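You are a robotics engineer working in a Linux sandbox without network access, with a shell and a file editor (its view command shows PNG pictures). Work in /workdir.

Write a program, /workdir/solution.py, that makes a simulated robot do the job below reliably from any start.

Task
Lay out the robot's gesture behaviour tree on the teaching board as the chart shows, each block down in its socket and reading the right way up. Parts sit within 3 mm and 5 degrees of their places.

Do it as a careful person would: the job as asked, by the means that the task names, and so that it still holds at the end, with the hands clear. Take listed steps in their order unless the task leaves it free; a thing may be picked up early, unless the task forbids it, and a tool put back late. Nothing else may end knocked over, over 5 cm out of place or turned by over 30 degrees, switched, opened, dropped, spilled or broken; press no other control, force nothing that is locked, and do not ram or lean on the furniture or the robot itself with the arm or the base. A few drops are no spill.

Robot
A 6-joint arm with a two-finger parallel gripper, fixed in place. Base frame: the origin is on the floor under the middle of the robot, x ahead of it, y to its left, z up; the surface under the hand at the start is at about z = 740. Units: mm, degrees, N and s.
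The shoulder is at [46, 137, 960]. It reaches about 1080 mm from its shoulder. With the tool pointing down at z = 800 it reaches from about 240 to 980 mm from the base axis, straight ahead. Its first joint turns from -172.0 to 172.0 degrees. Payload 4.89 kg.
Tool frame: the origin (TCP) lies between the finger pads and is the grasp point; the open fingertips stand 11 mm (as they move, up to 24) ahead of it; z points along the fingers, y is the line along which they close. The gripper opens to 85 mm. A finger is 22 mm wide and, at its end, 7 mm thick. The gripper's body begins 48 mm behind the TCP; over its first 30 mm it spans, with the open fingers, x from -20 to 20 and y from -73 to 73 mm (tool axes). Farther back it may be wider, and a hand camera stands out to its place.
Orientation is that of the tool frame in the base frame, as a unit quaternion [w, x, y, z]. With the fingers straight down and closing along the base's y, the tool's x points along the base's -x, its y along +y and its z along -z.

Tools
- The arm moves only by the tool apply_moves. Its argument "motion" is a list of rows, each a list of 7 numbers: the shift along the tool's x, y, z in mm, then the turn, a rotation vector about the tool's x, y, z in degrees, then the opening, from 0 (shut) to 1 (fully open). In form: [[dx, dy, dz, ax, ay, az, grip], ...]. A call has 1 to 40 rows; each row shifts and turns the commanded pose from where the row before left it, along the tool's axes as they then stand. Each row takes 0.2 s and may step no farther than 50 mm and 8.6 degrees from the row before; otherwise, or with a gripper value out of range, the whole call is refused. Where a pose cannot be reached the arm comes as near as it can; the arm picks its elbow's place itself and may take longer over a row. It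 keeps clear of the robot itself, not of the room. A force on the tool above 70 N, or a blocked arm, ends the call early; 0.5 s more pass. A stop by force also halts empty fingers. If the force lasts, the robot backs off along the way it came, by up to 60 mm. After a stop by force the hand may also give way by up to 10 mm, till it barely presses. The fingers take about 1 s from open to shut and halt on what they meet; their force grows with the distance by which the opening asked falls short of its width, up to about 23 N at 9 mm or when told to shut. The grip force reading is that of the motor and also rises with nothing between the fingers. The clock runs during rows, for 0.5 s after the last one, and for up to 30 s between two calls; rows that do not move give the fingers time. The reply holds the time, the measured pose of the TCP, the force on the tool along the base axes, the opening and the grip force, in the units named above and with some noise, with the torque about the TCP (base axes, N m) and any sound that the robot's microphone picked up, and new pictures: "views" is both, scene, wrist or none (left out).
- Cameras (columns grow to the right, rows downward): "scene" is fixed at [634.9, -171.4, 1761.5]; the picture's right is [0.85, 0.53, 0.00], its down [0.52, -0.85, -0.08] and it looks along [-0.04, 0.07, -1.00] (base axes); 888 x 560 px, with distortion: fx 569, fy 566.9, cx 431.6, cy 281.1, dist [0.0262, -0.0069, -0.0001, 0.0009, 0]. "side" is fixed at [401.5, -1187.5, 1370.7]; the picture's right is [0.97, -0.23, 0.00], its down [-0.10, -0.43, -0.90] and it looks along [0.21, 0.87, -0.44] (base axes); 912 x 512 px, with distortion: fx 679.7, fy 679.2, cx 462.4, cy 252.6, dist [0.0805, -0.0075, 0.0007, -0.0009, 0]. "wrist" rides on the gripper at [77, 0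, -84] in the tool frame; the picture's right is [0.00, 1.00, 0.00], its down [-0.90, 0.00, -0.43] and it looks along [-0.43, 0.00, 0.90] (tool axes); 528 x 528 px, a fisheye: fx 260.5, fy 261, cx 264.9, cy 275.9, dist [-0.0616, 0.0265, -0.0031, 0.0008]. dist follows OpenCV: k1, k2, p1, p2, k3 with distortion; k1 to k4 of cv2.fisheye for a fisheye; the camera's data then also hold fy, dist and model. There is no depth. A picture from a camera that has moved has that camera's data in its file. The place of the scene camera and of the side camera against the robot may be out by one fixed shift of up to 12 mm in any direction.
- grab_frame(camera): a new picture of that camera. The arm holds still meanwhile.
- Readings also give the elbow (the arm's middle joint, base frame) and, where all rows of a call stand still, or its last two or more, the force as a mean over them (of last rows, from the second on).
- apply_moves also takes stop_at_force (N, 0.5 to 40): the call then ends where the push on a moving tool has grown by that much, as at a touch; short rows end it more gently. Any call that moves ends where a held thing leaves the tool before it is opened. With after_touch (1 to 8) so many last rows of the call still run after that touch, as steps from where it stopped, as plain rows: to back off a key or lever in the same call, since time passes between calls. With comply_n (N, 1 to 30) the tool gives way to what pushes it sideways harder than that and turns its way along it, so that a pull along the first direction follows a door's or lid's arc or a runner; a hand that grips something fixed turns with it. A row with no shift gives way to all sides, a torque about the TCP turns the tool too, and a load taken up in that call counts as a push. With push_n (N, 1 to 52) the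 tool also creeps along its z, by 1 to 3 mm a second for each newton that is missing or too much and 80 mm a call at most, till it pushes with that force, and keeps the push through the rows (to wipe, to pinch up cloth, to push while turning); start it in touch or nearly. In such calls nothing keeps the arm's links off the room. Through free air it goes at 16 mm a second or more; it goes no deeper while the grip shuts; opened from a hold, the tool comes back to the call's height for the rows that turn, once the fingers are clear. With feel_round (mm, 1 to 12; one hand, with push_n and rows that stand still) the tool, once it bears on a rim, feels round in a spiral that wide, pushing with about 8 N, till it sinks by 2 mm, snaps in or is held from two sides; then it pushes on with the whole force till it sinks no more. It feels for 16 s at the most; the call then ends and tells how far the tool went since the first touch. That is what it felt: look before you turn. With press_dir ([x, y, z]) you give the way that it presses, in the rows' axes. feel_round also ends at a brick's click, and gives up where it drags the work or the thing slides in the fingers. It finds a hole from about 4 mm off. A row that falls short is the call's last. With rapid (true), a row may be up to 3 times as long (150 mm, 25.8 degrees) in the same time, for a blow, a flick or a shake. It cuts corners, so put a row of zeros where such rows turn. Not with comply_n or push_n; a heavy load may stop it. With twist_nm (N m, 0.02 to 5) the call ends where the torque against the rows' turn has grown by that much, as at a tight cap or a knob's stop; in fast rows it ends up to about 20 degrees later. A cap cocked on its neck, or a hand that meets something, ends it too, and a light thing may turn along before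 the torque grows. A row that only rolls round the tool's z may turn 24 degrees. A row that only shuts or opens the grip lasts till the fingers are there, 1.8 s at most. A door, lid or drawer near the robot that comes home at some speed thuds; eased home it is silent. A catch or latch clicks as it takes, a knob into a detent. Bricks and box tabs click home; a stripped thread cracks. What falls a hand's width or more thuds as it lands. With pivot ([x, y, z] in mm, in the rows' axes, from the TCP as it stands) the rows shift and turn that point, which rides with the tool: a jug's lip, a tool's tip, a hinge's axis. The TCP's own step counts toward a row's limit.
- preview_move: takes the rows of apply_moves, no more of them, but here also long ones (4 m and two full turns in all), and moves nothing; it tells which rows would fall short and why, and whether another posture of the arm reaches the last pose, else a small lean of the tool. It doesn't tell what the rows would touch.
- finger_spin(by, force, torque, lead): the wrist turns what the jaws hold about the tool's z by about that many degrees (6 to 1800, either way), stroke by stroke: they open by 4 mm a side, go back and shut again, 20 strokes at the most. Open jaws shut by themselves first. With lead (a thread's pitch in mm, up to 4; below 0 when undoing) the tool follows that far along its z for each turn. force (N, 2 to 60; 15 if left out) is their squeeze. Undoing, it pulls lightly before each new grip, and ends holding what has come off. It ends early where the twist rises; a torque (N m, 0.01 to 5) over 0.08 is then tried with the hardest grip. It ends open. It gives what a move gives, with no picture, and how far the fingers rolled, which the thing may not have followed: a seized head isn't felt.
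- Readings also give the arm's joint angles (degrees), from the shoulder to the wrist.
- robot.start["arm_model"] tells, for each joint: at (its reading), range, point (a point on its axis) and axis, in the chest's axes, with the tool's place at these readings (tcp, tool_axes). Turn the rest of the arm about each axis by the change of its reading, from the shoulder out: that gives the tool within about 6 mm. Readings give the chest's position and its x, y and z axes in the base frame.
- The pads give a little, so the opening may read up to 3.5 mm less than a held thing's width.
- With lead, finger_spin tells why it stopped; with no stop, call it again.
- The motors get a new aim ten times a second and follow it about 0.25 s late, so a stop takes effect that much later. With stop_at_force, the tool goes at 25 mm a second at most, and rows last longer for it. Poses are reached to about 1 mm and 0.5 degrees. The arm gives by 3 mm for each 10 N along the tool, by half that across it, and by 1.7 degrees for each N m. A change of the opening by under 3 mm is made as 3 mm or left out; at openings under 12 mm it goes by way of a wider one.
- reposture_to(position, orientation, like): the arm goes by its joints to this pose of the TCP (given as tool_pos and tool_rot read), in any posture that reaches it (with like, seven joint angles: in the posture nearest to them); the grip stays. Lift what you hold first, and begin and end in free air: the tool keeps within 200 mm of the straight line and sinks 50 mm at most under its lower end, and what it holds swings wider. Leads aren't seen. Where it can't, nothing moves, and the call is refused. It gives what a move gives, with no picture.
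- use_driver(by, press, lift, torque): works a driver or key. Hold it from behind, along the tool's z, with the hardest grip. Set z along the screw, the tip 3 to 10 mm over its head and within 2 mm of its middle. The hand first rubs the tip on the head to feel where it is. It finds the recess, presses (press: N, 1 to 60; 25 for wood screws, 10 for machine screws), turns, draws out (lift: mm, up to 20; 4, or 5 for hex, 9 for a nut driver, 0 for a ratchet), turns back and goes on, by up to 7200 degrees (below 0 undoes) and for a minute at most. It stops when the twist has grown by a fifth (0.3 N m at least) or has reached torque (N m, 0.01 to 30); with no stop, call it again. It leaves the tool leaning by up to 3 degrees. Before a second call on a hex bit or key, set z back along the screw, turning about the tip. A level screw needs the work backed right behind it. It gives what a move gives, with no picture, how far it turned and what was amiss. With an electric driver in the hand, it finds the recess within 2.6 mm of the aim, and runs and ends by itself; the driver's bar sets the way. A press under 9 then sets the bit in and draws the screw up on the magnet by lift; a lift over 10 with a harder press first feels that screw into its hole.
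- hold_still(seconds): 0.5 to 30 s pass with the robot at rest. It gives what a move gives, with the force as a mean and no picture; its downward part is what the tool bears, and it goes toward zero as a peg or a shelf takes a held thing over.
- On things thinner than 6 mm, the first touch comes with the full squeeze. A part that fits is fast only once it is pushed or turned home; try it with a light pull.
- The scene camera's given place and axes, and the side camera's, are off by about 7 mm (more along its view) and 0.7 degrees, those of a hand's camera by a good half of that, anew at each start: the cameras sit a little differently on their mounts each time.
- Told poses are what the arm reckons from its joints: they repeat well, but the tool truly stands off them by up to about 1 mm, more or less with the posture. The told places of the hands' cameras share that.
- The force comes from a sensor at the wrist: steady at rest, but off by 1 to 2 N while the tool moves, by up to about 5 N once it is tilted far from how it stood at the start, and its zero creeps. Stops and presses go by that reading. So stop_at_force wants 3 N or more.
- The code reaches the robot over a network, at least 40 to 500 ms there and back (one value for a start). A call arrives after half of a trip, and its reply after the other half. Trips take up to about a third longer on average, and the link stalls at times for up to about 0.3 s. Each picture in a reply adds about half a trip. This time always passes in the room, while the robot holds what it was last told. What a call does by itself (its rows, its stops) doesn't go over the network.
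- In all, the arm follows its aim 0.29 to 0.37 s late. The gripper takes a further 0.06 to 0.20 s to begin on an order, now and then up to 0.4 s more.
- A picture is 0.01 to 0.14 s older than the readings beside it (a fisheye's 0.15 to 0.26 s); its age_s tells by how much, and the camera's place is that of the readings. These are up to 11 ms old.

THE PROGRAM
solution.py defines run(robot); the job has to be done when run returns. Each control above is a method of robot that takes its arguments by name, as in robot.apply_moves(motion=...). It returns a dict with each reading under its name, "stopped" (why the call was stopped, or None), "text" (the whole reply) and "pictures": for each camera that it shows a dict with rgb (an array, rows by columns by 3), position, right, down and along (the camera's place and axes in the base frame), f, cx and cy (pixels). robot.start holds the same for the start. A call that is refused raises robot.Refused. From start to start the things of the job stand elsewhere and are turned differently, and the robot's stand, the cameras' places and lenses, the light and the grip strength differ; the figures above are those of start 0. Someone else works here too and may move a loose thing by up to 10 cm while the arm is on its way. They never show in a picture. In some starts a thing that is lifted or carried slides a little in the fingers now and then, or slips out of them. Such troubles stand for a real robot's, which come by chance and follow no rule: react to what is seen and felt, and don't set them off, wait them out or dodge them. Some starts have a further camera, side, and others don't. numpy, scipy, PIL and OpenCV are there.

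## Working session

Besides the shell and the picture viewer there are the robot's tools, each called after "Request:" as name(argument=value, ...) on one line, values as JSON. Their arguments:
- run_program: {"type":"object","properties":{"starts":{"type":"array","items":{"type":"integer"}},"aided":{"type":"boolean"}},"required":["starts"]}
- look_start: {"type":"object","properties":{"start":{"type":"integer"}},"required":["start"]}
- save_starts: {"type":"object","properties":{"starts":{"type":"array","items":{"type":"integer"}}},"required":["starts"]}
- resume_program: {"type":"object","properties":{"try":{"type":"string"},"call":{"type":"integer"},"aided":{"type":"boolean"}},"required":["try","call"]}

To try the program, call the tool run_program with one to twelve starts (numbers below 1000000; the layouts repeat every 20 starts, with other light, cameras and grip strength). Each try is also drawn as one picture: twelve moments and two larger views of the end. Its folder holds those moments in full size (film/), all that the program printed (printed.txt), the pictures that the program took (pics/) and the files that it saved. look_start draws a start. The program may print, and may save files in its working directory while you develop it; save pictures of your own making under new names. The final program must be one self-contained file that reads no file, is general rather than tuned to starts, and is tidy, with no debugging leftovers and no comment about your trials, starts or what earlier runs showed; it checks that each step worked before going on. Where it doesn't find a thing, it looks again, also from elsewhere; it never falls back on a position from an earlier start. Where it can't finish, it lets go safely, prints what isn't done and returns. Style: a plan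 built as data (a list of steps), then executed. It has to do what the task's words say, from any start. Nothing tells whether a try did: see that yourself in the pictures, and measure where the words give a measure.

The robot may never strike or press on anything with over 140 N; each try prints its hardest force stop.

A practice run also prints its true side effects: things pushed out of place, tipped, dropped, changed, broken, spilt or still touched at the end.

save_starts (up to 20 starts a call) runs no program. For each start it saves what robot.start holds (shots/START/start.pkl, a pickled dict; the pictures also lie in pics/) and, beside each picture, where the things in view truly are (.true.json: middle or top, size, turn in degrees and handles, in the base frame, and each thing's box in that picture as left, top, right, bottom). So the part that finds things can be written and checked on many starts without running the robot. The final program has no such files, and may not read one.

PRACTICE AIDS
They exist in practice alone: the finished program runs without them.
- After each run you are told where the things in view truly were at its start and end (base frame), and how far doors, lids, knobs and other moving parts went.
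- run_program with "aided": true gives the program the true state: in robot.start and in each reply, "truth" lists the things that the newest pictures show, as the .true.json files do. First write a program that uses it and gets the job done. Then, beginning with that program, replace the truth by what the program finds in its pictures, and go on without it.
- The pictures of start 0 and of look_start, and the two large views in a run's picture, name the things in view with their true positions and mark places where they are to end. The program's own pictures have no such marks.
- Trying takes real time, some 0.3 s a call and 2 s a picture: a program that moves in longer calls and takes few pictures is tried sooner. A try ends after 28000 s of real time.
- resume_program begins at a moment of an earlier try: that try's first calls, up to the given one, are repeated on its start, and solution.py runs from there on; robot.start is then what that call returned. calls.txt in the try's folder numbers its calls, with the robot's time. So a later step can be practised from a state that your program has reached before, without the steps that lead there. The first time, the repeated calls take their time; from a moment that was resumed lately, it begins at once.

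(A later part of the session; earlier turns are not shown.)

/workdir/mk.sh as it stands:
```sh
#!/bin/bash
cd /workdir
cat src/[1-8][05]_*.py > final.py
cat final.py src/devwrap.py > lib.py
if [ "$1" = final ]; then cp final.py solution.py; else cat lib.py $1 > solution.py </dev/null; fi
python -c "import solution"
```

```bash
cd /workdir && cat src/30_board.py src/40_chart.py src/devwrap.py src/inject.py src/cfg1.py dev.py t23.py t21.py; ls runs
```

```text
# ---------------------------------------------------------------- the board

def edge_model():
    """Points on the rims' top edges and round the board's dark face, each with the direction
    along its edge and the one from light to dark."""
    rows = []
    for axis, side in itertools.product((0, 1), (-1, 1)):
        across, along = np.eye(3)[axis] * side, np.eye(3)[1 - axis]
        for socket, outer in itertools.product(SOCKETS, (0, 1)):
            middle = np.append(socket, 0) + across * (SOCKET_HALF[axis] + outer * RIM_WIDTH)
            for offset in (-7, 0, 7) if axis == 0 else (-14, -5, 5, 14):
                rows.append((middle + along * offset, along, across * (2 * outer - 1)))
        middle = across * BOARD_FACE_HALF[axis] - (0, 0, RIM_HEIGHT)
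        for offset in np.arange(5 - BOARD_FACE_HALF[1 - axis], BOARD_FACE_HALF[1 - axis], 10):
            rows.append((middle + along * offset, along, -across))
    return np.array(rows).transpose(1, 0, 2)


def board_edges(view, board, reach, boxes=()):
    """The face's border and the rims' far edges: there something light stands against the dark."""
    points, along, outward = edge_model()
    clear = (((points - carry(inverse(board), view.eye)) * outward).sum(-1) > 0) | (points[:, 2] < 0)
    for side in (-1.5, 3):
        clear &= view.sees(carry(board, points + side * outward), boxes)
    return find_edges(view, board, points[clear], along[clear], outward[clear], reach,
                      lambda inside, outside: grey(inside - outside) / 4)


def spot_board(view, table_z):
    """Search the table for the pattern of rims. Returns (likeness, frame)."""
    plane, half = frame((600, 0, table_z + BOARD_HEIGHT)), (450, 750)
    shade = np.log(grey(view.flatten(plane, half, 1)) + 15)
    ridges = np.clip(cv2.morphologyEx(shade, cv2.MORPH_TOPHAT, np.ones((9, 9))), 0, 0.4)
    ridges = blur(ridges, 2.5)[::3, ::3]
    ridges *= view.sees(carry(plane, grid(half, 1)[::3, ::3]))
    ridges += np.random.default_rng(0).normal(0, 0.01, ridges.shape).astype(np.float32)
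    corners = (SOCKET_HALF + RIM_WIDTH / 2) * np.array([(-1, -1), (1, -1), (1, 1), (-1, 1)])
    best = (-1.0, None)
    for yaw in np.arange(-180, 180, 1.5):
        outlines = (SOCKETS[:, None] + corners) @ turn([0, 0, yaw])[:2, :2].T * [1, -1]
        margin = 3 * np.ceil(np.abs(outlines).max((0, 1)) / 3 + 2).astype(int)
        pattern = np.zeros(2 * margin[::-1] + 1, np.float32)
        cv2.polylines(pattern, list(np.round(outlines + margin).astype(np.int32)), True, 1, 2)
        match = cv2.matchTemplate(ridges, blur(pattern, 2.5)[::3, ::3], cv2.TM_CCOEFF_NORMED)
        _, likeness, _, corner = cv2.minMaxLoc(match)
        if likeness > best[0]:
            x, y = (3 * np.array(corner) + margin - half) * [1, -1]
            best = (likeness, plane @ level_frame(x, y, 0, yaw))
    return best


def fit_board(view, board, reaches, boxes=(), trust=0.05):
    """Refine the board's frame in one view. Returns (frame, share of edges that fit)."""
    first = board
    for reach in reaches:
        edges = board_edges(view, board, reach, boxes)
        step = solve(lambda s: np.append(edges.misfit(first @ level_frame(*s)), trust * s), 4,
                     scale=max(0.5, reach / 4))
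        board = first @ level_frame(*step)
    return board, share_fitting([edges], board)


def calibrate(views, board):
    """Fit the hand camera's mounting error and the board's frame to several views together."""
    starts = [fit_board(view, board, (6, 4, 3))[0] for view in views]
    for reach in (2, 3, 2):
        edges = [board_edges(view, start, reach) for view, start in zip(views, starts)]

        def misfit(step):
            pose, mount = board @ level_frame(*step[6:]), nudge(step[:6])
            return np.concatenate([e.misfit(pose, e.view.told @ mount) for e in edges])

        step = solve(misfit, 10, scale=reach / 4)
        starts = [board @ level_frame(*step[6:])] * len(views)
        for view in views:
            view.pose = view.told @ nudge(step[:6])
    return step[:6], starts[0], share_fitting(edges, starts[0])


# ---------------------------------------------------------------- the chart

def spot_chart(view, board):
    """Search behind the board for the pattern of cards. Returns (likeness, frame)."""
    scale, half = 0.25, np.array([380, 220])
    cards = CHART_ZOOM[:2] * SOCKETS
    spots = grid((200, 124), scale)[:, :, None, :2]
    on_card = (np.abs(spots - cards) < CARD_HALF[:2]).all(-1).any(-1)
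    pattern = blur(1 - on_card.astype(np.float32), 0.7)
    paleness = blur(np.log(view.rgb.min(-1) + 20), 2)
    best = (-1.0, None)
    for yaw, distance in itertools.product(np.arange(-30, 31, 3.0), range(160, 381, 10)):
        plane = board @ frame((0, distance, 96), turn([0, 0, yaw]) @ turn([CHART_LEAN, 0, 0]))
        flat = view.at_pixels(view.project(carry(plane, grid(half, scale))), paleness)
        match = cv2.matchTemplate(flat, pattern, cv2.TM_CCOEFF_NORMED)
        _, likeness, _, corner = cv2.minMaxLoc(match)
        if likeness > best[0]:
            x, y = (corner - (np.array(match.shape[::-1]) - 1) / 2) * [1, -1] / scale
            best = (likeness, plane @ frame((x, y, 0)))
    return best


def card_edges(view, chart, reach):
    rows = []
    for socket, axis, side in itertools.product(SOCKETS, (0, 1), (-1, 1)):
        across, along = np.eye(3)[axis] * side, np.eye(3)[1 - axis]
        middle = CHART_ZOOM * np.append(socket, 0) + CARD_HALF * across
        for offset in (-10, -3, 3, 10) if axis == 0 else (-22, -15, 15, 22):
            rows.append((middle + along * offset, along, across))
    points, along, outward = np.array(rows).transpose(1, 0, 2)
    seen = view.sees(carry(chart, points + 4 * outward))
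    return find_edges(view, chart, points[seen], along[seen], outward[seen], reach,
                      lambda inside, outside: (outside - inside).max(-1) / 8)


def fit_chart(views, chart, reaches):
    """Refine the chart's frame. Returns (frame, share of edges that fit)."""
    for reach in reaches:
        edges = [card_edges(view, chart, reach) for view in views]
        step = solve(lambda s: np.concatenate([0.01 * s] + [e.misfit(chart @ nudge(s)) for e in edges]),
                     6, scale=max(0.5, reach / 4))
        chart = chart @ nudge(step)
    return chart, share_fitting(edges, chart)




# ======== development only
import pickle, time
NAMES=['sequence','run condition','lights','selector','sequence','sequence','nose-up condition','clockwise','anticlockwise','side condition','repeat','clockwise','forward']
def things(r):
    T=r.get('truth') or []
    return T['things'] if isinstance(T,dict) else T
class Rec:
    def __init__(s,robot):
        s.r=robot; s.start=robot.start; s.Refused=robot.Refused; s.log=[('start',{},s.pack(robot.start))]
    def pack(s,r):
        r=dict(r)
        if r.get('pictures'):
            r['pictures']={k:{**v,'rgb':cv2.imencode('.png',np.asarray(v['rgb']))[1]} for k,v in r['pictures'].items()}
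        return r
    def __getattr__(s,n):
        f=getattr(s.r,n)
        def g(**kw):
            r=f(**kw); s.log.append(('/'.join(STACK),kw,s.pack(r))); return r
        return g
STACK=[]; NOTES=[]; JOB=[]; HOOKS={}
def note(*a): NOTES.append('%d %s | '%(len(JOB[0].arm.robot.log),'/'.join(STACK))+' '.join(str(np.round(x,2)) if isinstance(x,(float,np.ndarray,np.floating)) else str(x) for x in a))
def true_of(job,pose):
    T=[t for t in things(job.arm.reading) if t['name'].endswith('block')]
    return min(T,key=lambda t:np.linalg.norm(t['centre']-pose[:3,3])) if T else None
def wrap(name):
    f=getattr(Job,name)
    def g(self,*a):
        STACK.append(name+(str(a[0]) if a and isinstance(a[0],int) else ''))
        try:
            if 'pre_'+name in HOOKS: HOOKS['pre_'+name](self,*a)
            g0=self.hold.grip.copy() if self.hold else None
            r=f(self,*a)
            if name=='examine':
                b=a[0]; t=true_of(self,b.pose)
                if t: note('err',b.pose[:3,3]-t['centre'],'yaw',wrapped(yaw_of(b.pose)-t['yaw']),'tilt',tilt_of(b.pose),t['tilt'],b.socket, '' if b.socket is None else (inverse(self.board@seat(b.socket))@b.pose)[:3,3])
            if name=='aim':
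                d=inverse(g0)@self.hold.grip; note('grip',d[:3,3],Rotation.from_matrix(d[:3,:3]).as_rotvec(degrees=True),'lk',self.hold.label.likeness_at(self.arm.view,self.hold.block.pose),self.hold.label.likeness(self.hold.block.card),'err',(lambda t:t and self.hold.block.pose[:3,3]-t['centre'])(true_of(self,self.hold.block.pose))); self.place=r
            if name=='calibrate_camera': note(self.arm.mount,self.board[:3,3],yaw_of(self.board))
            if name=='read_chart': note([self.cards.index(c) for c in self.cards],(inverse(self.board)@self.chart)[:3,3])
            return r
        except Trouble as e:
            note('TROUBLE',e); raise
        finally: STACK.pop()
    setattr(Job,name,g)
    for st in PLAN:
        if st.action is f: st.action=g
for n in 'find_board calibrate_camera read_chart search examine pick release park aim insert free_hand fill inspect withdraw turn_over find_stray'.split():
    if hasattr(Job,n): wrap(n)
HOOKS['pre_release']=lambda j: any('insert' in s for s in STACK) and note('down',(j.arm.pose-j.place)[:3,3],j.arm.reading['contact_force'],str(j.arm.reading['stopped'])[:60])
_fb=fit_board
def fit_board(view,board,reaches,boxes=(),trust=.05):
    r=_fb(view,board,reaches,boxes,trust)
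    if JOB and len(boxes): note('board',(r[0]-board)[:3,3],wrapped(yaw_of(r[0])-yaw_of(board)),r[1],board_edges(view,r[0],2,boxes).sought)
    return r
_init=Job.__init__
def _i(self,robot): _init(self,robot); JOB.append(self)
Job.__init__=_i
_run=run
def run(robot):
    robot=Rec(robot); t0=time.process_time()
    try:
        _run(robot)
        j=JOB[0]
        if j.board is not None and things(robot.start):
            r=robot.apply_moves(motion=j.arm.still(1),views='both'); bad=[]
            for i,n in enumerate(NAMES):
                g=j.board@seat(i)
                t=min([t for t in things(r) if t['name']==n+' block'],key=lambda t:np.linalg.norm(t['centre']-g[:3,3]),default=None)
                if not t or np.linalg.norm((t['centre']-g[:3,3])[:2])>2.5 or abs(t['centre'][2]-763)>.6 or t['tilt']>2 or abs(wrapped(t['yaw']-yaw_of(g)))>4: bad.append((i,t and (t['centre'],t['tilt'],t['yaw'])))
            print('TRUTH','ok' if not bad else bad,'cpu %.0f'%(time.process_time()-t0))
    finally:
        j=JOB[0]
        pickle.dump(robot.log,open('log.pkl','wb')); open('txt.txt','w').write('\n'.join(NOTES)+'\n')
        pickle.dump((j.arm.mount,j.board,j.chart,[(c.rgb,c.white) for c in j.cards]),open('job.pkl','wb'))

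# ======== development only: drop blocks on purpose to practise the recovery
DROPPED=set(); RNG=[None]
def drop(job,index):
    if RNG[0] is None: RNG[0]=np.random.default_rng(int(abs(job.arm.mount.sum())*1e4))
    rng=RNG[0]
    if index in DROPPED or index not in DROP_AT: return
    DROPPED.add(index); arm=job.arm
    goal=job.carrying(job.board@seat(index)@inverse(job.hold.grip))
    if rng.random()<HARSH:
        t=rng.uniform(.1,1.0); p=(1-t)*arm.pose[:3,3]+t*goal[:3,3]
        arm.move(tool_at(p+[0,0,rng.uniform(10,25)],rng.uniform(-80,80),rng.choice([-50,-45,25])) if abs(p[1]-job.board[1,3])>0 else goal)
        arm.apply([[0]*6+[.7]]*3); arm.apply(arm.still(3))
        arm.move(tool_at(arm.pose[:3,3]+[0,0,5]))
    else:
        rows=arm.rows_through([goal],40.)
        k=int(rng.integers(max(0,len(rows)-8),max(1,len(rows)-2)))
        for r in rows[k:]: r[6]=.7
        arm.apply(rows[:k+3]+[[0]*6+[.7]]); arm.apply(arm.still(3))
    arm.apply(arm.still(1),views='both')
    T=[t for t in things(arm.reading) if t['name']==NAMES[index]+' block']
    T=[t for t in T if not any(gap_between(frame(t['centre']),b.pose)<4 and b is not job.hold.block for b in job.blocks)]
    note('DROP',[(carry(inverse(job.board),t['centre']).round(),t['tilt'],t['yaw']) for t in T])
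    raise Trouble('dropped on purpose')
HOOKS['pre_aim']=drop
DROP_AT=range(3,13); HARSH=0.0
PLAN[:]=PREPARE+FILL+INSPECT+PLAN[-1:]
for s in FILL: s.tries=4
SEARCH_SPOTS[4:]=[]
_print=print
def print(*a):
    if not str(a[0]).startswith('fill'): _print(*a)
import numpy as np, cv2, pickle
from scipy.spatial.transform import Rotation as Rot
def axes(pic): return np.array([pic['right'],pic['down'],pic['along']],float)
def project(pic,P):
    q=(np.asarray(P,float)-pic['position'])@axes(pic).T
    r=np.hypot(q[...,0],q[...,1])+1e-9
    k=pic['dist']
    if pic['model']=='fisheye':
        t=np.arctan2(r,q[...,2]);t2=t*t
        d=t*(1+t2*(k[0]+t2*(k[1]+t2*(k[2]+t2*k[3]))))/r
        x,y=q[...,0]*d,q[...,1]*d
    else:
        a,b=q[...,0]/q[...,2],q[...,1]/q[...,2];r2=a*a+b*b
        g=1+r2*(k[0]+r2*(k[1]+r2*k[4]))
        x=a*g+2*k[2]*a*b+k[3]*(r2+2*a*a);y=b*g+k[2]*(r2+2*b*b)+2*k[3]*a*b
    return np.stack([pic['f']*x+pic['cx'],pic['fy']*y+pic['cy']],-1)
def rect(pic,c,yaw,z,w,h,s):
    # u: right (yaw dir), v: up
    u=(np.arange(int(w*s))-(w*s-1)/2)/s; v=-(np.arange(int(h*s))-(h*s-1)/2)/s
    U,V=np.meshgrid(u,v);a=np.radians(yaw)
    P=np.stack([c[0]+U*np.cos(a)-V*np.sin(a),c[1]+U*np.sin(a)+V*np.cos(a),U*0+z],-1)
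    m=project(pic,P).astype(np.float32)
    return cv2.remap(pic['rgb'],m[...,0],m[...,1],cv2.INTER_CUBIC)
def gam(im,g=0.6): return (255*(im/255.)**g).astype(np.uint8)
def save(n,im): cv2.imwrite('v/'+n+'.png',im[:,:,::-1] if im.ndim==3 else im)
import glob
np.set_printoptions(suppress=True,precision=2,linewidth=200)
def load(run):
    d=glob.glob(f'runs/{run}*')[0] if not str(run).startswith('runs') else run
    L=pickle.load(open(d+'/log.pkl','rb'))
    for t,k,r in L:
        for p in (r.get('pictures') or {}).values(): p['rgb']=cv2.imdecode(p['rgb'],1)
    return L
def tile(ims,n):
    h=max(i.shape[0] for i in ims);w=max(i.shape[1] for i in ims)
    ims=[np.pad(np.clip(i,0,255).astype(np.uint8) if i.ndim==3 else np.dstack([np.clip(i,0,255).astype(np.uint8)]*3),((0,h-i.shape[0]+2),(0,w-i.shape[1]+2),(0,0))) for i in ims]
    ims+=[ims[0]*0]*(-len(ims)%n)
    return np.vstack([np.hstack(ims[i:i+n]) for i in range(0,len(ims),n)])
def loadjob(run):
    import lib
    m,b,c,K=pickle.load(open(run+'/job.pkl','rb'))
    return m,b,c,[lib.Label(*k) for k in K]
from lib import *
from dev import *
import time
def draw(im,v,pose,col=(255,255,255),s=1,o=(0,0)):
    P=(v.project(carry(pose,BLOCK_CORNERS))-o+.5)*s
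    for i in range(8):
        for b in (1,2,4):
            if not i&b: cv2.line(im,tuple(P[i].astype(int)),tuple(P[i|b].astype(int)),col,1)
if __name__=='__main__':
  D=pickle.load(open('drops.pkl','rb')); ims=[]
  for run,n,T,V,K,board,TT in D:
    card=K[n]; table=board[2,3]-19
    ign=[Block(K[NAMES.index(t['name'][:-6])],level_frame(*t['centre'],t['yaw'])) for t in TT if t['name'][:-6] in NAMES and t['tilt']<3]
    t0=time.time()
    C=[Clues(v,card,ign) for v in V]
    c=C[0].patches(frame((*V[0].eye[:2]+[17,0],table+20)),170)
    d=[round(float(np.linalg.norm(x[:2]-T['centre'][:2]))) for x in c]
    if not c: print(n,'none'); continue
    pose,g,e=fit_shape(C,c[int(np.argmin(d))],table)
    print(NAMES[n],d,(pose[:3,3]-T['centre']).round(1),'tilt',round(tilt_of(pose)),T['tilt'],'yaw',round(yaw_of(pose)),T['yaw'],round(g,2),round(e,2),round(time.time()-t0,1))
    for v,cl in list(zip(V,C))[:2]:
        o=v.project(np.array(T['centre'])).astype(int).clip(50,477)-50
        im=cv2.resize(v.rgb[o[1]:o[1]+100,o[0]:o[0]+100],None,fx=1.6,fy=1.6); draw(im,v,pose,s=1.6,o=o); ims.append(im)
        ims.append(cv2.resize(128+127*cl.votes[o[1]:o[1]+100,o[0]:o[0]+100],None,fx=1.6,fy=1.6))
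  save('a',tile(ims,8))
from lib import *
from dev import *
import sys
ims=[];data=[]
for run in sys.argv[1:]:
    L=load(run); mount,board,chart,K=loadjob(run)
    for i,(t,k,r) in enumerate(L):
        if 'aim' in t and k.get('views')=='both':
            n=int(t.split('/')[0][4:]); 
            S=[]
            for j in range(i+1,len(L)):
                if L[j][0].endswith('search'): S.append(j)
                elif S: break
                elif j>i+5: break
            if len(S)<4: continue
            prev=[x for j in range(i-8,i-4) for x in things(L[j][2])]
            T=[x for x in things(r)+things(L[S[0]][2]) if x['name']==NAMES[n]+' block' and x['tilt']>5]
            if not T: print(run,n,'not tipped');continue
            T=min(T,key=lambda x:np.linalg.norm(np.array(x['centre'])-r['tool_pos']))
            V=[View(L[j][2],mount=mount) for j in S[:4]]
            for v in V: v.lens={a:b for a,b in v.lens.items() if a!='rgb'}
            data.append((run,n,T,V,K,board,things(L[S[0]][2])+things(r)))
            c=V[0].project(np.array(T['centre'])).astype(int).clip(70,457)
            ims.append(cv2.resize(V[0].rgb[c[1]-70:c[1]+70,c[0]-70:c[0]+70],None,fx=1.8,fy=1.8))
pickle.dump(data,open('drops.pkl','wb')); print(T)
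save('a',tile(ims,5))
002_start0
003_start1
004_start14
004_start17
004_start2
004_start3
004_start4
004_start6
004_start8
004_start9
005_start14
005_start5
006_start10
006_start14
006_start7
006_start9
007_start11
007_start12
007_start13
```

```bash
cd /workdir && ./mk.sh && cp solution.py solution_backup_dev.py
```

```text
(no output)
```

Request:
run_program(starts=[15,16,18,19,20,21,22,23], aided=true)

```text
start 15: the program ran to its end; ended at 448 s after 193 calls; force stops 0; side effects: none; picture: runs/008_start15/film.png
truly, at the start (base frame, mm): teaching board middle [656.0, -103.0, 749.0], turned -86.0 degrees; sequence block middle [563.0, 150.0, 753.0], turned -89.0 degrees; run condition block middle [618.0, 150.0, 753.0], turned -88.0 degrees; lights block middle [673.0, 150.0, 753.0], turned -87.0 degrees; selector block middle [554.0, -440.0, 753.0], turned -89.0 degrees; sequence block middle [673.0, 222.0, 753.0], turned -95.0 degrees; sequence block middle [728.0, 150.0, 753.0], turned -90.0 degrees; nose-up condition block middle [609.0, -442.0, 753.0], turned -91.0 degrees; clockwise block middle [664.0, -444.0, 753.0], turned -96.0 degrees; anticlockwise block middle [611.0, -370.0, 753.0], turned -91.0 degrees; side condition block middle [557.0, -368.0, 753.0], turned -94.0 degrees; repeat block middle [618.0, 222.0, 753.0], turned -94.0 degrees; clockwise block middle [728.0, 222.0, 753.0], turned -85.0 degrees; forward block middle [666.0, -372.0, 753.0], turned -95.0 degrees; stop block middle [721.0, -374.0, 753.0], turned -96.0 degrees; block tray middle [637.0, -407.0, 746.0], turned -92.0 degrees
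truly, at the end (base frame, mm): teaching board middle [656.0, -103.0, 749.0], turned -86.0 degrees; sequence block middle [650.0, -23.0, 763.0], turned -86.0 degrees; run condition block middle [691.0, 40.0, 763.0], turned -86.0 degrees; lights block middle [696.0, -29.0, 763.0], turned -86.0 degrees; selector block middle [703.0, -120.0, 763.0], turned -86.0 degrees; sequence block middle [663.0, -192.0, 763.0], turned -86.0 degrees; sequence block middle [743.0, -56.0, 763.0], turned -86.0 degrees; nose-up condition block middle [601.0, 38.0, 763.0], turned -86.0 degrees; clockwise block middle [572.0, -189.0, 763.0], turned -86.0 degrees; anticlockwise block middle [610.0, -91.0, 763.0], turned -86.0 degrees; side condition block middle [615.0, -161.0, 763.0], turned -85.0 degrees; repeat block middle [620.0, -226.0, 763.0], turned -86.0 degrees; clockwise block middle [606.0, -26.0, 763.0], turned -86.0 degrees; forward block middle [576.0, -254.0, 763.0], turned -86.0 degrees; tree chart middle [900.0, -110.0, 873.0], turned -90.0 degrees; stop block middle [721.0, -374.0, 753.0], turned -96.0 degrees
fill socket 8: stopped in row 4: the held thing left the tool; the commanded pose is now the measured one
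All blocks are in their sockets.
TRUTH ok cpu 32

start 16: the program ran to its end; ended at 526 s after 194 calls; force stops 0; side effects: none; picture: runs/008_start16/film.png
truly, at the start (base frame, mm): teaching board middle [647.0, -158.0, 749.0], turned -91.0 degrees; sequence block middle [563.0, 100.0, 753.0], turned -89.0 degrees; run condition block middle [618.0, 100.0, 753.0], turned -88.0 degrees; lights block middle [673.0, 100.0, 753.0], turned -87.0 degrees; selector block middle [559.0, -492.0, 753.0], turned -85.0 degrees; sequence block middle [673.0, 172.0, 753.0], turned -95.0 degrees; sequence block middle [728.0, 100.0, 753.0], turned -90.0 degrees; nose-up condition block middle [614.0, -491.0, 753.0], turned -87.0 degrees; clockwise block middle [669.0, -489.0, 753.0], turned -92.0 degrees; anticlockwise block middle [612.0, -419.0, 753.0], turned -87.0 degrees; side condition block middle [558.0, -420.0, 753.0], turned -90.0 degrees; repeat block middle [618.0, 172.0, 753.0], turned -94.0 degrees; clockwise block middle [728.0, 172.0, 753.0], turned -85.0 degrees; forward block middle [667.0, -417.0, 753.0], turned -92.0 degrees
truly, at the end (base frame, mm): teaching board middle [647.0, -158.0, 749.0], turned -91.0 degrees; sequence block middle [648.0, -77.0, 763.0], turned -91.0 degrees; run condition block middle [695.0, -18.0, 763.0], turned -91.0 degrees; lights block middle [693.0, -88.0, 763.0], turned -91.0 degrees; selector block middle [691.0, -178.0, 763.0], turned -91.0 degrees; sequence block middle [645.0, -247.0, 763.0], turned -91.0 degrees; sequence block middle [738.0, -119.0, 763.0], turned -91.0 degrees; nose-up condition block middle [605.0, -12.0, 763.0], turned -91.0 degrees; clockwise block middle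 [555.0, -236.0, 763.0], turned -91.0 degrees; anticlockwise block middle [602.0, -142.0, 763.0], turned -91.0 degrees; side condition block middle [601.0, -212.0, 763.0], turned -91.0 degrees; repeat block middle [599.0, -277.0, 763.0], turned -91.0 degrees; clockwise block middle [604.0, -77.0, 763.0], turned -91.0 degrees; forward block middle [554.0, -301.0, 763.0], turned -91.0 degrees; tree chart middle [892.0, -124.0, 873.0], turned -90.0 degrees; stop block middle [722.0, -416.0, 753.0], turned -93.0 degrees
All blocks are in their sockets.
TRUTH ok cpu 34

start 18: the program ran to its end; ended at 526 s after 215 calls; force stops 0; side effects: none; picture: runs/008_start18/film.png
truly, at the start (base frame, mm): teaching board middle [580.0, -267.0, 749.0], turned -89.0 degrees; sequence block middle [513.0, 0.0, 753.0], turned -89.0 degrees; run condition block middle [568.0, 0.0, 753.0], turned -88.0 degrees; lights block middle [623.0, 0.0, 753.0], turned -87.0 degrees; selector block middle [513.0, -592.0, 753.0], turned -87.0 degrees; sequence block middle [623.0, 72.0, 753.0], turned -95.0 degrees; sequence block middle [678.0, 0.0, 753.0], turned -90.0 degrees; nose-up condition block middle [568.0, -592.0, 753.0], turned -89.0 degrees; clockwise block middle [623.0, -592.0, 753.0], turned -93.0 degrees; anticlockwise block middle [568.0, -520.0, 753.0], turned -89.0 degrees; side condition block middle [513.0, -520.0, 753.0], turned -92.0 degrees; repeat block middle [568.0, 72.0, 753.0], turned -94.0 degrees; clockwise block middle [678.0, 72.0, 753.0], turned -85.0 degrees; forward block middle [623.0, -520.0, 753.0], turned -93.0 degrees; node tray middle [595.0, 36.0, 746.0], turned -90.0 degrees; white patch lead middle [635.0, 160.0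, 743.0]
truly, at the end (base frame, mm): teaching board middle [580.0, -268.0, 749.0], turned -89.0 degrees; sequence block middle [579.0, -188.0, 763.0], turned -89.0 degrees; run condition block middle [624.0, -127.0, 763.0], turned -89.0 degrees; lights block middle [624.0, -197.0, 763.0], turned -89.0 degrees; selector block middle [626.0, -288.0, 763.0], turned -89.0 degrees; sequence block middle [582.0, -358.0, 763.0], turned -89.0 degrees; sequence block middle [669.0, -227.0, 763.0], turned -89.0 degrees; nose-up condition block middle [533.0, -124.0, 763.0], turned -89.0 degrees; clockwise block middle [491.0, -349.0, 763.0], turned -90.0 degrees; anticlockwise block middle [535.0, -254.0, 763.0], turned -90.0 degrees; side condition block middle [536.0, -323.0, 763.0], turned -89.0 degrees; repeat block middle [537.0, -389.0, 763.0], turned -89.0 degrees; clockwise block middle [534.0, -189.0, 763.0], turned -90.0 degrees; forward block middle [492.0, -414.0, 763.0], turned -89.0 degrees; block tray middle [595.0, -556.0, 746.0], turned -90.0 degrees; stop block middle [678.0, -520.0, 753.0], turned -94.0 degrees
fill socket 8: the fingers shut to 0 mm, not 40
fill socket 8: the block has to be set down and gripped anew
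All blocks are in their sockets.
TRUTH ok cpu 33

start 19: the program ran to its end; ended at 542 s after 224 calls; force stops 0; side effects: none; picture: runs/008_start19/film.png
truly, at the start (base frame, mm): teaching board middle [601.0, -113.0, 749.0], turned -88.0 degrees; sequence block middle [563.0, 156.0, 753.0], turned -93.0 degrees; run condition block middle [618.0, 153.0, 753.0], turned -92.0 degrees; lights block middle [672.0, 150.0, 753.0], turned -90.0 degrees; selector block middle [563.0, -442.0, 753.0], turned -87.0 degrees; sequence block middle [677.0, 222.0, 753.0], turned -99.0 degrees; sequence block middle [727.0, 146.0, 753.0], turned -93.0 degrees; nose-up condition block middle [618.0, -442.0, 753.0], turned -89.0 degrees; clockwise block middle [673.0, -442.0, 753.0], turned -94.0 degrees; anticlockwise block middle [618.0, -370.0, 753.0], turned -89.0 degrees; side condition block middle [563.0, -370.0, 753.0], turned -92.0 degrees; repeat block middle [622.0, 225.0, 753.0], turned -97.0 degrees; clockwise block middle [732.0, 218.0, 753.0], turned -89.0 degrees; forward block middle [673.0, -370.0, 753.0], turned -93.0 degrees; block tray middle [645.0, -406.0, 746.0], turned -90.0 degrees; red jack plug middle [532.0, -531.0, 746.0], turned -90.0 degrees
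truly, at the end (base frame, mm): teaching board middle [598.0, -113.0, 749.0], turned -88.0 degrees; sequence block middle [595.0, -33.0, 763.0], turned -88.0 degrees; run condition block middle [638.0, 29.0, 763.0], turned -88.0 degrees; lights block middle [641.0, -41.0, 763.0], turned -88.0 degrees; selector block middle [644.0, -131.0, 763.0], turned -88.0 degrees; sequence block middle [602.0, -203.0, 763.0], turned -88.0 degrees; sequence block middle [687.0, -70.0, 763.0], turned -88.0 degrees; nose-up condition block middle [548.0, 30.0, 763.0], turned -88.0 degrees; clockwise block middle [511.0, -196.0, 763.0], turned -88.0 degrees; anticlockwise block middle [552.0, -100.0, 763.0], turned -88.0 degrees; side condition block middle [555.0, -170.0, 763.0], turned -88.0 degrees; repeat block middle [558.0, -235.0, 763.0], turned -88.0 degrees; clockwise block middle [550.0, -35.0, 763.0], turned -88.0 degrees; forward block middle [513.0, -261.0, 763.0], turned -88.0 degrees; block tray middle [645.0, -406.0, 746.0], turned -90.0 degrees; stop block middle [728.0, -370.0, 753.0], turned -94.0 degrees
fill socket 2: the block has to be set down and gripped anew
fill socket 6: the block has to be set down and gripped anew
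All blocks are in their sockets.
TRUTH ok cpu 33

start 20: the program ran to its end; ended at 488 s after 197 calls; force stops 0; side effects: none; picture: runs/008_start20/film.png
truly, at the start (base frame, mm): teaching board middle [657.0, -110.0, 749.0], turned -93.0 degrees; sequence block middle [613.0, 150.0, 753.0], turned -89.0 degrees; run condition block middle [668.0, 150.0, 753.0], turned -88.0 degrees; lights block middle [723.0, 150.0, 753.0], turned -87.0 degrees; selector block middle [613.0, -442.0, 753.0], turned -87.0 degrees; sequence block middle [723.0, 222.0, 753.0], turned -95.0 degrees; sequence block middle [778.0, 150.0, 753.0], turned -90.0 degrees; nose-up condition block middle [668.0, -442.0, 753.0], turned -89.0 degrees; clockwise block middle [723.0, -442.0, 753.0], turned -93.0 degrees; anticlockwise block middle [668.0, -370.0, 753.0], turned -89.0 degrees; side condition block middle [613.0, -370.0, 753.0], turned -92.0 degrees; repeat block middle [668.0, 222.0, 753.0], turned -94.0 degrees; clockwise block middle [778.0, 222.0, 753.0], turned -85.0 degrees; forward block middle [723.0, -370.0, 753.0], turned -93.0 degrees; node tray middle [695.0, 186.0, 746.0], turned -90.0 degrees
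truly, at the end (base frame, mm): teaching board middle [656.0, -111.0, 749.0], turned -93.0 degrees; sequence block middle [661.0, -31.0, 763.0], turned -93.0 degrees; run condition block middle [710.0, 26.0, 763.0], turned -93.0 degrees; lights block middle [706.0, -44.0, 763.0], turned -93.0 degrees; selector block middle [700.0, -134.0, 763.0], turned -93.0 degrees; sequence block middle [651.0, -201.0, 763.0], turned -94.0 degrees; sequence block middle [749.0, -76.0, 763.0], turned -93.0 degrees; nose-up condition block middle [620.0, 36.0, 763.0], turned -93.0 degrees; clockwise block middle [562.0, -186.0, 763.0], turned -94.0 degrees; anticlockwise block middle [612.0, -93.0, 763.0], turned -93.0 degrees; side condition block middle [608.0, -163.0, 763.0], turned -93.0 degrees; repeat block middle [604.0, -228.0, 763.0], turned -93.0 degrees; clockwise block middle [616.0, -29.0, 763.0], turned -93.0 degrees; forward block middle [558.0, -250.0, 763.0], turned -94.0 degrees; node tray middle [695.0, 186.0, 746.0], turned -90.0 degrees; block tray middle [695.0, -406.0, 746.0], turned -90.0 degrees
All blocks are in their sockets.
TRUTH ok cpu 31

start 21: the program ran to its end; ended at 466 s after 196 calls; force stops 0; side effects: none; picture: runs/008_start21/film.png
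truly, at the start (base frame, mm): teaching board middle [665.0, -100.0, 749.0], turned -91.0 degrees; sequence block middle [563.0, 150.0, 753.0], turned -89.0 degrees; run condition block middle [618.0, 150.0, 753.0], turned -88.0 degrees; lights block middle [673.0, 150.0, 753.0], turned -87.0 degrees; selector block middle [563.0, -442.0, 753.0], turned -87.0 degrees; sequence block middle [673.0, 222.0, 753.0], turned -95.0 degrees; sequence block middle [728.0, 150.0, 753.0], turned -90.0 degrees; nose-up condition block middle [618.0, -442.0, 753.0], turned -89.0 degrees; clockwise block middle [673.0, -442.0, 753.0], turned -94.0 degrees; anticlockwise block middle [618.0, -370.0, 753.0], turned -89.0 degrees; side condition block middle [563.0, -370.0, 753.0], turned -92.0 degrees; repeat block middle [618.0, 222.0, 753.0], turned -94.0 degrees; clockwise block middle [728.0, 222.0, 753.0], turned -86.0 degrees; forward block middle [673.0, -370.0, 753.0], turned -93.0 degrees; yellow jack plug middle [532.0, 341.0, 746.0], turned -90.0 degrees; blue jack plug middle [532.0, 371.0, 746.0], turned -90.0 degrees
truly, at the end (base frame, mm): teaching board middle [665.0, -101.0, 749.0], turned -91.0 degrees; sequence block middle [666.0, -21.0, 763.0], turned -91.0 degrees; run condition block middle [712.0, 39.0, 763.0], turned -91.0 degrees; lights block middle [711.0, -31.0, 763.0], turned -91.0 degrees; selector block middle [709.0, -121.0, 763.0], turned -91.0 degrees; sequence block middle [664.0, -191.0, 763.0], turned -91.0 degrees; sequence block middle [755.0, -62.0, 763.0], turned -91.0 degrees; nose-up condition block middle [621.0, 45.0, 763.0], turned -91.0 degrees; clockwise block middle [574.0, -180.0, 763.0], turned -91.0 degrees; anticlockwise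 block middle [620.0, -85.0, 763.0], turned -90.0 degrees; side condition block middle [620.0, -155.0, 763.0], turned -91.0 degrees; repeat block middle [619.0, -220.0, 763.0], turned -91.0 degrees; clockwise block middle [621.0, -21.0, 763.0], turned -91.0 degrees; forward block middle [573.0, -245.0, 763.0], turned -90.0 degrees; tree chart middle [917.0, -81.0, 873.0], turned -87.0 degrees; node tray middle [645.0, 186.0, 746.0], turned -90.0 degrees
fill socket 8: stopped in row 4: the held thing left the tool; the commanded pose is now the measured one
All blocks are in their sockets.
TRUTH ok cpu 33

start 22: the program ran to its end; ended at 449 s after 195 calls; force stops 0; side effects: none; picture: runs/008_start22/film.png
truly, at the start (base frame, mm): teaching board middle [650.0, -255.0, 749.0], turned -87.0 degrees; sequence block middle [563.0, 0.0, 753.0], turned -89.0 degrees; run condition block middle [618.0, 0.0, 753.0], turned -88.0 degrees; lights block middle [673.0, 0.0, 753.0], turned -87.0 degrees; selector block middle [563.0, -592.0, 753.0], turned -87.0 degrees; sequence block middle [673.0, 72.0, 753.0], turned -95.0 degrees; sequence block middle [728.0, 0.0, 753.0], turned -90.0 degrees; nose-up condition block middle [618.0, -592.0, 753.0], turned -89.0 degrees; clockwise block middle [673.0, -592.0, 753.0], turned -93.0 degrees; anticlockwise block middle [618.0, -520.0, 753.0], turned -89.0 degrees; side condition block middle [563.0, -520.0, 753.0], turned -92.0 degrees; repeat block middle [618.0, 72.0, 753.0], turned -94.0 degrees; clockwise block middle [728.0, 72.0, 753.0], turned -85.0 degrees; forward block middle [673.0, -520.0, 753.0], turned -93.0 degrees
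truly, at the end (base frame, mm): teaching board middle [648.0, -256.0, 749.0], turned -87.0 degrees; sequence block middle [644.0, -177.0, 763.0], turned -87.0 degrees; run condition block middle [686.0, -114.0, 763.0], turned -87.0 degrees; lights block middle [690.0, -184.0, 763.0], turned -87.0 degrees; selector block middle [694.0, -273.0, 763.0], turned -87.0 degrees; sequence block middle [653.0, -346.0, 763.0], turned -87.0 degrees; sequence block middle [736.0, -211.0, 763.0], turned -87.0 degrees; nose-up condition block middle [596.0, -114.0, 763.0], turned -87.0 degrees; clockwise block middle [562.0, -341.0, 763.0], turned -87.0 degrees; anticlockwise block middle [603.0, -244.0, 763.0], turned -87.0 degrees; side condition block middle [606.0, -314.0, 763.0], turned -87.0 degrees; repeat block middle [609.0, -378.0, 763.0], turned -87.0 degrees; clockwise block middle [599.0, -178.0, 763.0], turned -87.0 degrees; forward block middle [566.0, -406.0, 763.0], turned -87.0 degrees; tree chart middle [910.0, -262.0, 873.0], turned -93.0 degrees; stop block middle [728.0, -520.0, 753.0], turned -94.0 degrees
All blocks are in their sockets.
TRUTH ok cpu 33

start 23: the program ran to its end; ended at 586 s after 219 calls; force stops 0; side effects: none; picture: runs/008_start23/film.png
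truly, at the start (base frame, mm): teaching board middle [652.0, -198.0, 749.0], turned -87.0 degrees; sequence block middle [563.0, 50.0, 753.0], turned -89.0 degrees; run condition block middle [618.0, 50.0, 753.0], turned -88.0 degrees; lights block middle [673.0, 50.0, 753.0], turned -87.0 degrees; selector block middle [563.0, -542.0, 753.0], turned -87.0 degrees; sequence block middle [673.0, 122.0, 753.0], turned -95.0 degrees; sequence block middle [728.0, 50.0, 753.0], turned -90.0 degrees; nose-up condition block middle [618.0, -542.0, 753.0], turned -89.0 degrees; clockwise block middle [673.0, -542.0, 753.0], turned -94.0 degrees; anticlockwise block middle [618.0, -470.0, 753.0], turned -89.0 degrees; side condition block middle [563.0, -470.0, 753.0], turned -92.0 degrees; repeat block middle [618.0, 122.0, 753.0], turned -94.0 degrees; clockwise block middle [728.0, 122.0, 753.0], turned -86.0 degrees; forward block middle [673.0, -470.0, 753.0], turned -93.0 degrees; node tray middle [645.0, 86.0, 746.0], turned -90.0 degrees; white jack plug middle [532.0, 211.0, 746.0], turned -90.0 degrees
truly, at the end (base frame, mm): teaching board middle [652.0, -198.0, 749.0], turned -87.0 degrees; sequence block middle [649.0, -118.0, 763.0], turned -87.0 degrees; run condition block middle [690.0, -56.0, 763.0], turned -87.0 degrees; lights block middle [694.0, -126.0, 763.0], turned -87.0 degrees; selector block middle [698.0, -216.0, 763.0], turned -87.0 degrees; sequence block middle [656.0, -288.0, 763.0], turned -88.0 degrees; sequence block middle [741.0, -154.0, 763.0], turned -87.0 degrees; nose-up condition block middle [601.0, -55.0, 763.0], turned -87.0 degrees; clockwise block middle [566.0, -283.0, 763.0], turned -87.0 degrees; anticlockwise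 block middle [607.0, -185.0, 763.0], turned -87.0 degrees; side condition block middle [610.0, -255.0, 763.0], turned -87.0 degrees; repeat block middle [612.0, -320.0, 763.0], turned -87.0 degrees; clockwise block middle [604.0, -120.0, 763.0], turned -88.0 degrees; forward block middle [569.0, -347.0, 763.0], turned -87.0 degrees; node tray middle [645.0, 86.0, 746.0], turned -90.0 degrees; tree chart middle [918.0, -197.0, 873.0], turned -89.0 degrees
fill socket 6: stopped in row 15: the held thing left the tool; the commanded pose is now the measured one
fill socket 6: the block is no longer where it was
All blocks are in their sockets.
TRUTH ok cpu 55
```

```bash
cd /workdir; for s in 18 19 23 15 21; do echo "== $s"; grep -n -B4 -A5 TROUBLE runs/008_start$s/txt.txt | cut -c1-200 | head -50; done
```

```text
== 18
42-106 fill6/insert6/release | down [ 0.21 -0.13 -0.21] [-0.3, 0.2, 0.9] stopped in row 6: the force on the tool changed by as much a
43-110 fill6/examine | board [ 0.07  0.09 -0.16] -0.11 1.0 75
44-110 fill6/examine | err [ 0.68  0.37 -0.61] yaw 0.29 tilt 0.0 0 6 [ 0.13 -0.03  0.22]
45-112 fill7/examine | err [-0.09  0.29 -0.5 ] yaw -0.46 tilt 0.0 0 None 
46:115 fill7/pick | TROUBLE the fingers shut to 0 mm, not 40
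47:115 fill7 | TROUBLE the fingers shut to 0 mm, not 40
48-120 fill7/examine | err [-0.85  0.32 -0.02] yaw -0.24 tilt 0.0 0 None 
49:124 fill7 | TROUBLE the block has to be set down and gripped anew
50-132 fill7/examine | err [-0.12  0.37 -1.03] yaw 0.27 tilt 0.0 0 None 
51-137 fill7/insert7/aim7 | board [-0.64 -0.34  0.08] -0.06 1.0 109
52-137 fill7/insert7/aim7 | grip [0.   0.3  0.03] [-0.12 -0.   -0.  ] lk 0.94 0.69 err [-0.04 -0.09 -0.69]
53-140 fill7/insert7/release | down [ 0.45 -0.02  0.44] [-0.5, 0.7, 4.1] None
54-144 fill7/examine | board [0.48 0.33 0.06] 0.13 1.0 90
== 19
6-26 fill0/insert0/release | down [ 0.35 -0.16  0.36] [-2.9, -0.8, 2.5] None
7-30 fill0/examine | board [-0.13 -0.5  -0.17] -0.02 0.97 99
8-30 fill0/examine | err [-0.55 -0.29 -0.96] yaw 0.34 tilt 0.0 0 0 [-0.43  0.31 -0.22]
9-32 fill1/examine | err [-1.06 -0.39 -0.45] yaw 0.36 tilt 0.0 0 None 
10:36 fill1 | TROUBLE the block has to be set down and gripped anew
11-46 fill1/examine | err [-1.14  0.16 -0.23] yaw 0.02 tilt 0.0 0 None 
12-51 fill1/insert1/aim1 | board [ 0.48  0.18 -0.01] 0.04 0.99 145
13-51 fill1/insert1/aim1 | grip [-0.    0.16 -2.97] [ 0.55 -0.    0.  ] lk 0.81 0.85 err [-0.54 -0.18 -0.3 ]
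14-53 fill1/insert1/release | down [-0.25 -0.48  0.94] [0.2, 0.3, 1.5] stopped in row 6: the force on the tool changed by as much a
15-57 fill1/examine | board [-0.2  -0.28 -0.11] -0.06 1.0 85
--
32-94 fill4/insert4/release | down [-2.31 -1.67  0.99] [-0.8, 0.8, 1.3] stopped in row 3: it sank and bears again, or is held from t
33-98 fill4/examine | board [-0.68 -1.2  -0.06] 0.07 0.97 93
34-98 fill4/examine | err [-0.06 -0.42 -0.91] yaw 0.3 tilt 0.0 0 4 [ 0.17 -0.04 -0.16]
35-100 fill5/examine | err [-0.64 -1.   -1.53] yaw 0.22 tilt 0.0 0 None 
36:104 fill5 | TROUBLE the block has to be set down and gripped anew
37-112 fill5/examine | err [-1.02  0.61 -0.42] yaw -0.09 tilt 0.0 0 None 
38-117 fill5/insert5/aim5 | board [-0.31  0.5   0.05] -0.04 1.0 136
39-117 fill5/insert5/aim5 | grip [ 0.   -1.02  1.7 ] [-0.42  0.    0.  ] lk 0.72 0.64 err [-2.25  0.22  1.17]
40-121 fill5/insert5/release | down [-2.46 -1.47  2.3 ] [0.0, 0.5, 1.2] stopped in row 3: it sank and bears again, or is held from t
41-125 fill5/examine | board [-1.06 -1.01 -0.12] 0.02 1.0 118
== 23
30-79 fill4/insert4/release | down [-0.03 -0.24  0.18] [-1.5, 0.0, 3.8] None
31-83 fill4/examine | board [-0.12 -0.48  0.03] -0.06 0.99 91
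32-83 fill4/examine | err [-1.01 -0.07 -0.42] yaw 0.06 tilt 0.0 0 4 [-0.16  0.05  0.68]
33-85 fill5/examine | err [-0.66 -0.46 -1.41] yaw -0.23 tilt 0.0 0 None 
34:90 fill5/insert5/aim5 | TROUBLE stopped in row 15: the held thing left the tool; the commanded pose is now the measured one
35:90 fill5/insert5 | TROUBLE stopped in row 15: the held thing left the tool; the commanded pose is now the measured one
36:90 fill5 | TROUBLE stopped in row 15: the held thing left the tool; the commanded pose is now the measured one
37:99 fill5/examine | TROUBLE the block is no longer where it was
38:99 fill5 | TROUBLE the block is no longer where it was
39-111 fill5/examine | board [-0.05  0.18  0.  ] 0.04 1.0 132
40-111 fill5/examine | err [-0.46 -0.44 -1.26] yaw -0.39 tilt 0.0 0 None 
41-116 fill5/insert5/aim5 | board [-0.38  0.03  0.09] -0.05 0.98 144
42-116 fill5/insert5/aim5 | grip [ 0.    0.17 -0.23] [-0.07 -0.    0.  ] lk 0.94 0.71 err [-0.31 -0.13 -1.09]
43-118 fill5/insert5/release | down [-0.08 -0.26 -0.19] [-0.7, 0.4, 2.7] None
== 15
44-108 fill6/examine | err [-0.5   0.09 -0.4 ] yaw 0.38 tilt 0.0 0 6 [ 0.23 -0.04  0.38]
45-110 fill7/examine | err [-0.33  0.05 -1.09] yaw -0.39 tilt 0.0 0 None 
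46-115 fill7/insert7/aim7 | board [-0.03  0.61  0.12] 0.05 0.99 110
47-115 fill7/insert7/aim7 | grip [ 0.   -0.28  0.07] [ 0.03 -0.    0.  ] lk 0.93 0.59 err [-0.22 -0.17 -0.32]
48:116 fill7/insert7 | TROUBLE stopped in row 4: the held thing left the tool; the commanded pose is now the measured one
49:116 fill7 | TROUBLE stopped in row 4: the held thing left the tool; the commanded pose is now the measured one
50-121 fill7/examine | board [ 0.08 -0.28 -0.06] -0.03 1.0 78
51-121 fill7/examine | err [-0.43 -0.8  -0.73] yaw 0.11 tilt 0.0 0 7 [0.63 0.22 0.05]
52-123 fill8/examine | err [ 0.37 -0.2  -0.69] yaw 0.06 tilt 0.0 0 None 
53-128 fill8/insert8/aim8 | board [-0.25  0.45 -0.01] -0.01 1.0 116
54-128 fill8/insert8/aim8 | grip [-0.   -0.12  0.23] [ 0.09 -0.   -0.  ] lk 0.94 0.79 err [-0.13  0.1  -0.06]
== 21
44-110 fill6/examine | err [-0.11 -0.07 -0.46] yaw 0.61 tilt 0.0 0 6 [-0.08 -0.61  0.18]
45-112 fill7/examine | err [ 0.26  0.33 -0.72] yaw 0.76 tilt 0.0 0 None 
46-117 fill7/insert7/aim7 | board [ 0.12  0.18 -0.1 ] 0.06 1.0 111
47-117 fill7/insert7/aim7 | grip [-0.   -0.17 -0.1 ] [ 0.06 -0.   -0.  ] lk 0.95 0.73 err [-0.    0.   -1.22]
48:118 fill7/insert7 | TROUBLE stopped in row 4: the held thing left the tool; the commanded pose is now the measured one
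49:118 fill7 | TROUBLE stopped in row 4: the held thing left the tool; the commanded pose is now the measured one
50-123 fill7/examine | board [ 0.01 -0.17 -0.04] 0.01 1.0 79
51-123 fill7/examine | err [ 0.74  0.5  -0.8 ] yaw 0.42 tilt 0.0 0 7 [ 0.3  -0.07 -0.16]
52-125 fill8/examine | err [ 0.45 -0.05 -0.58] yaw 0.41 tilt 0.0 0 None 
53-130 fill8/insert8/aim8 | board [-0.12 -0.02 -0.04] -0.01 1.0 107
54-130 fill8/insert8/aim8 | grip [-0.    0.08  0.13] [ 0.29 -0.   -0.  ] lk 0.97 0.81 err [ 0.67  0.1  -0.54]
```

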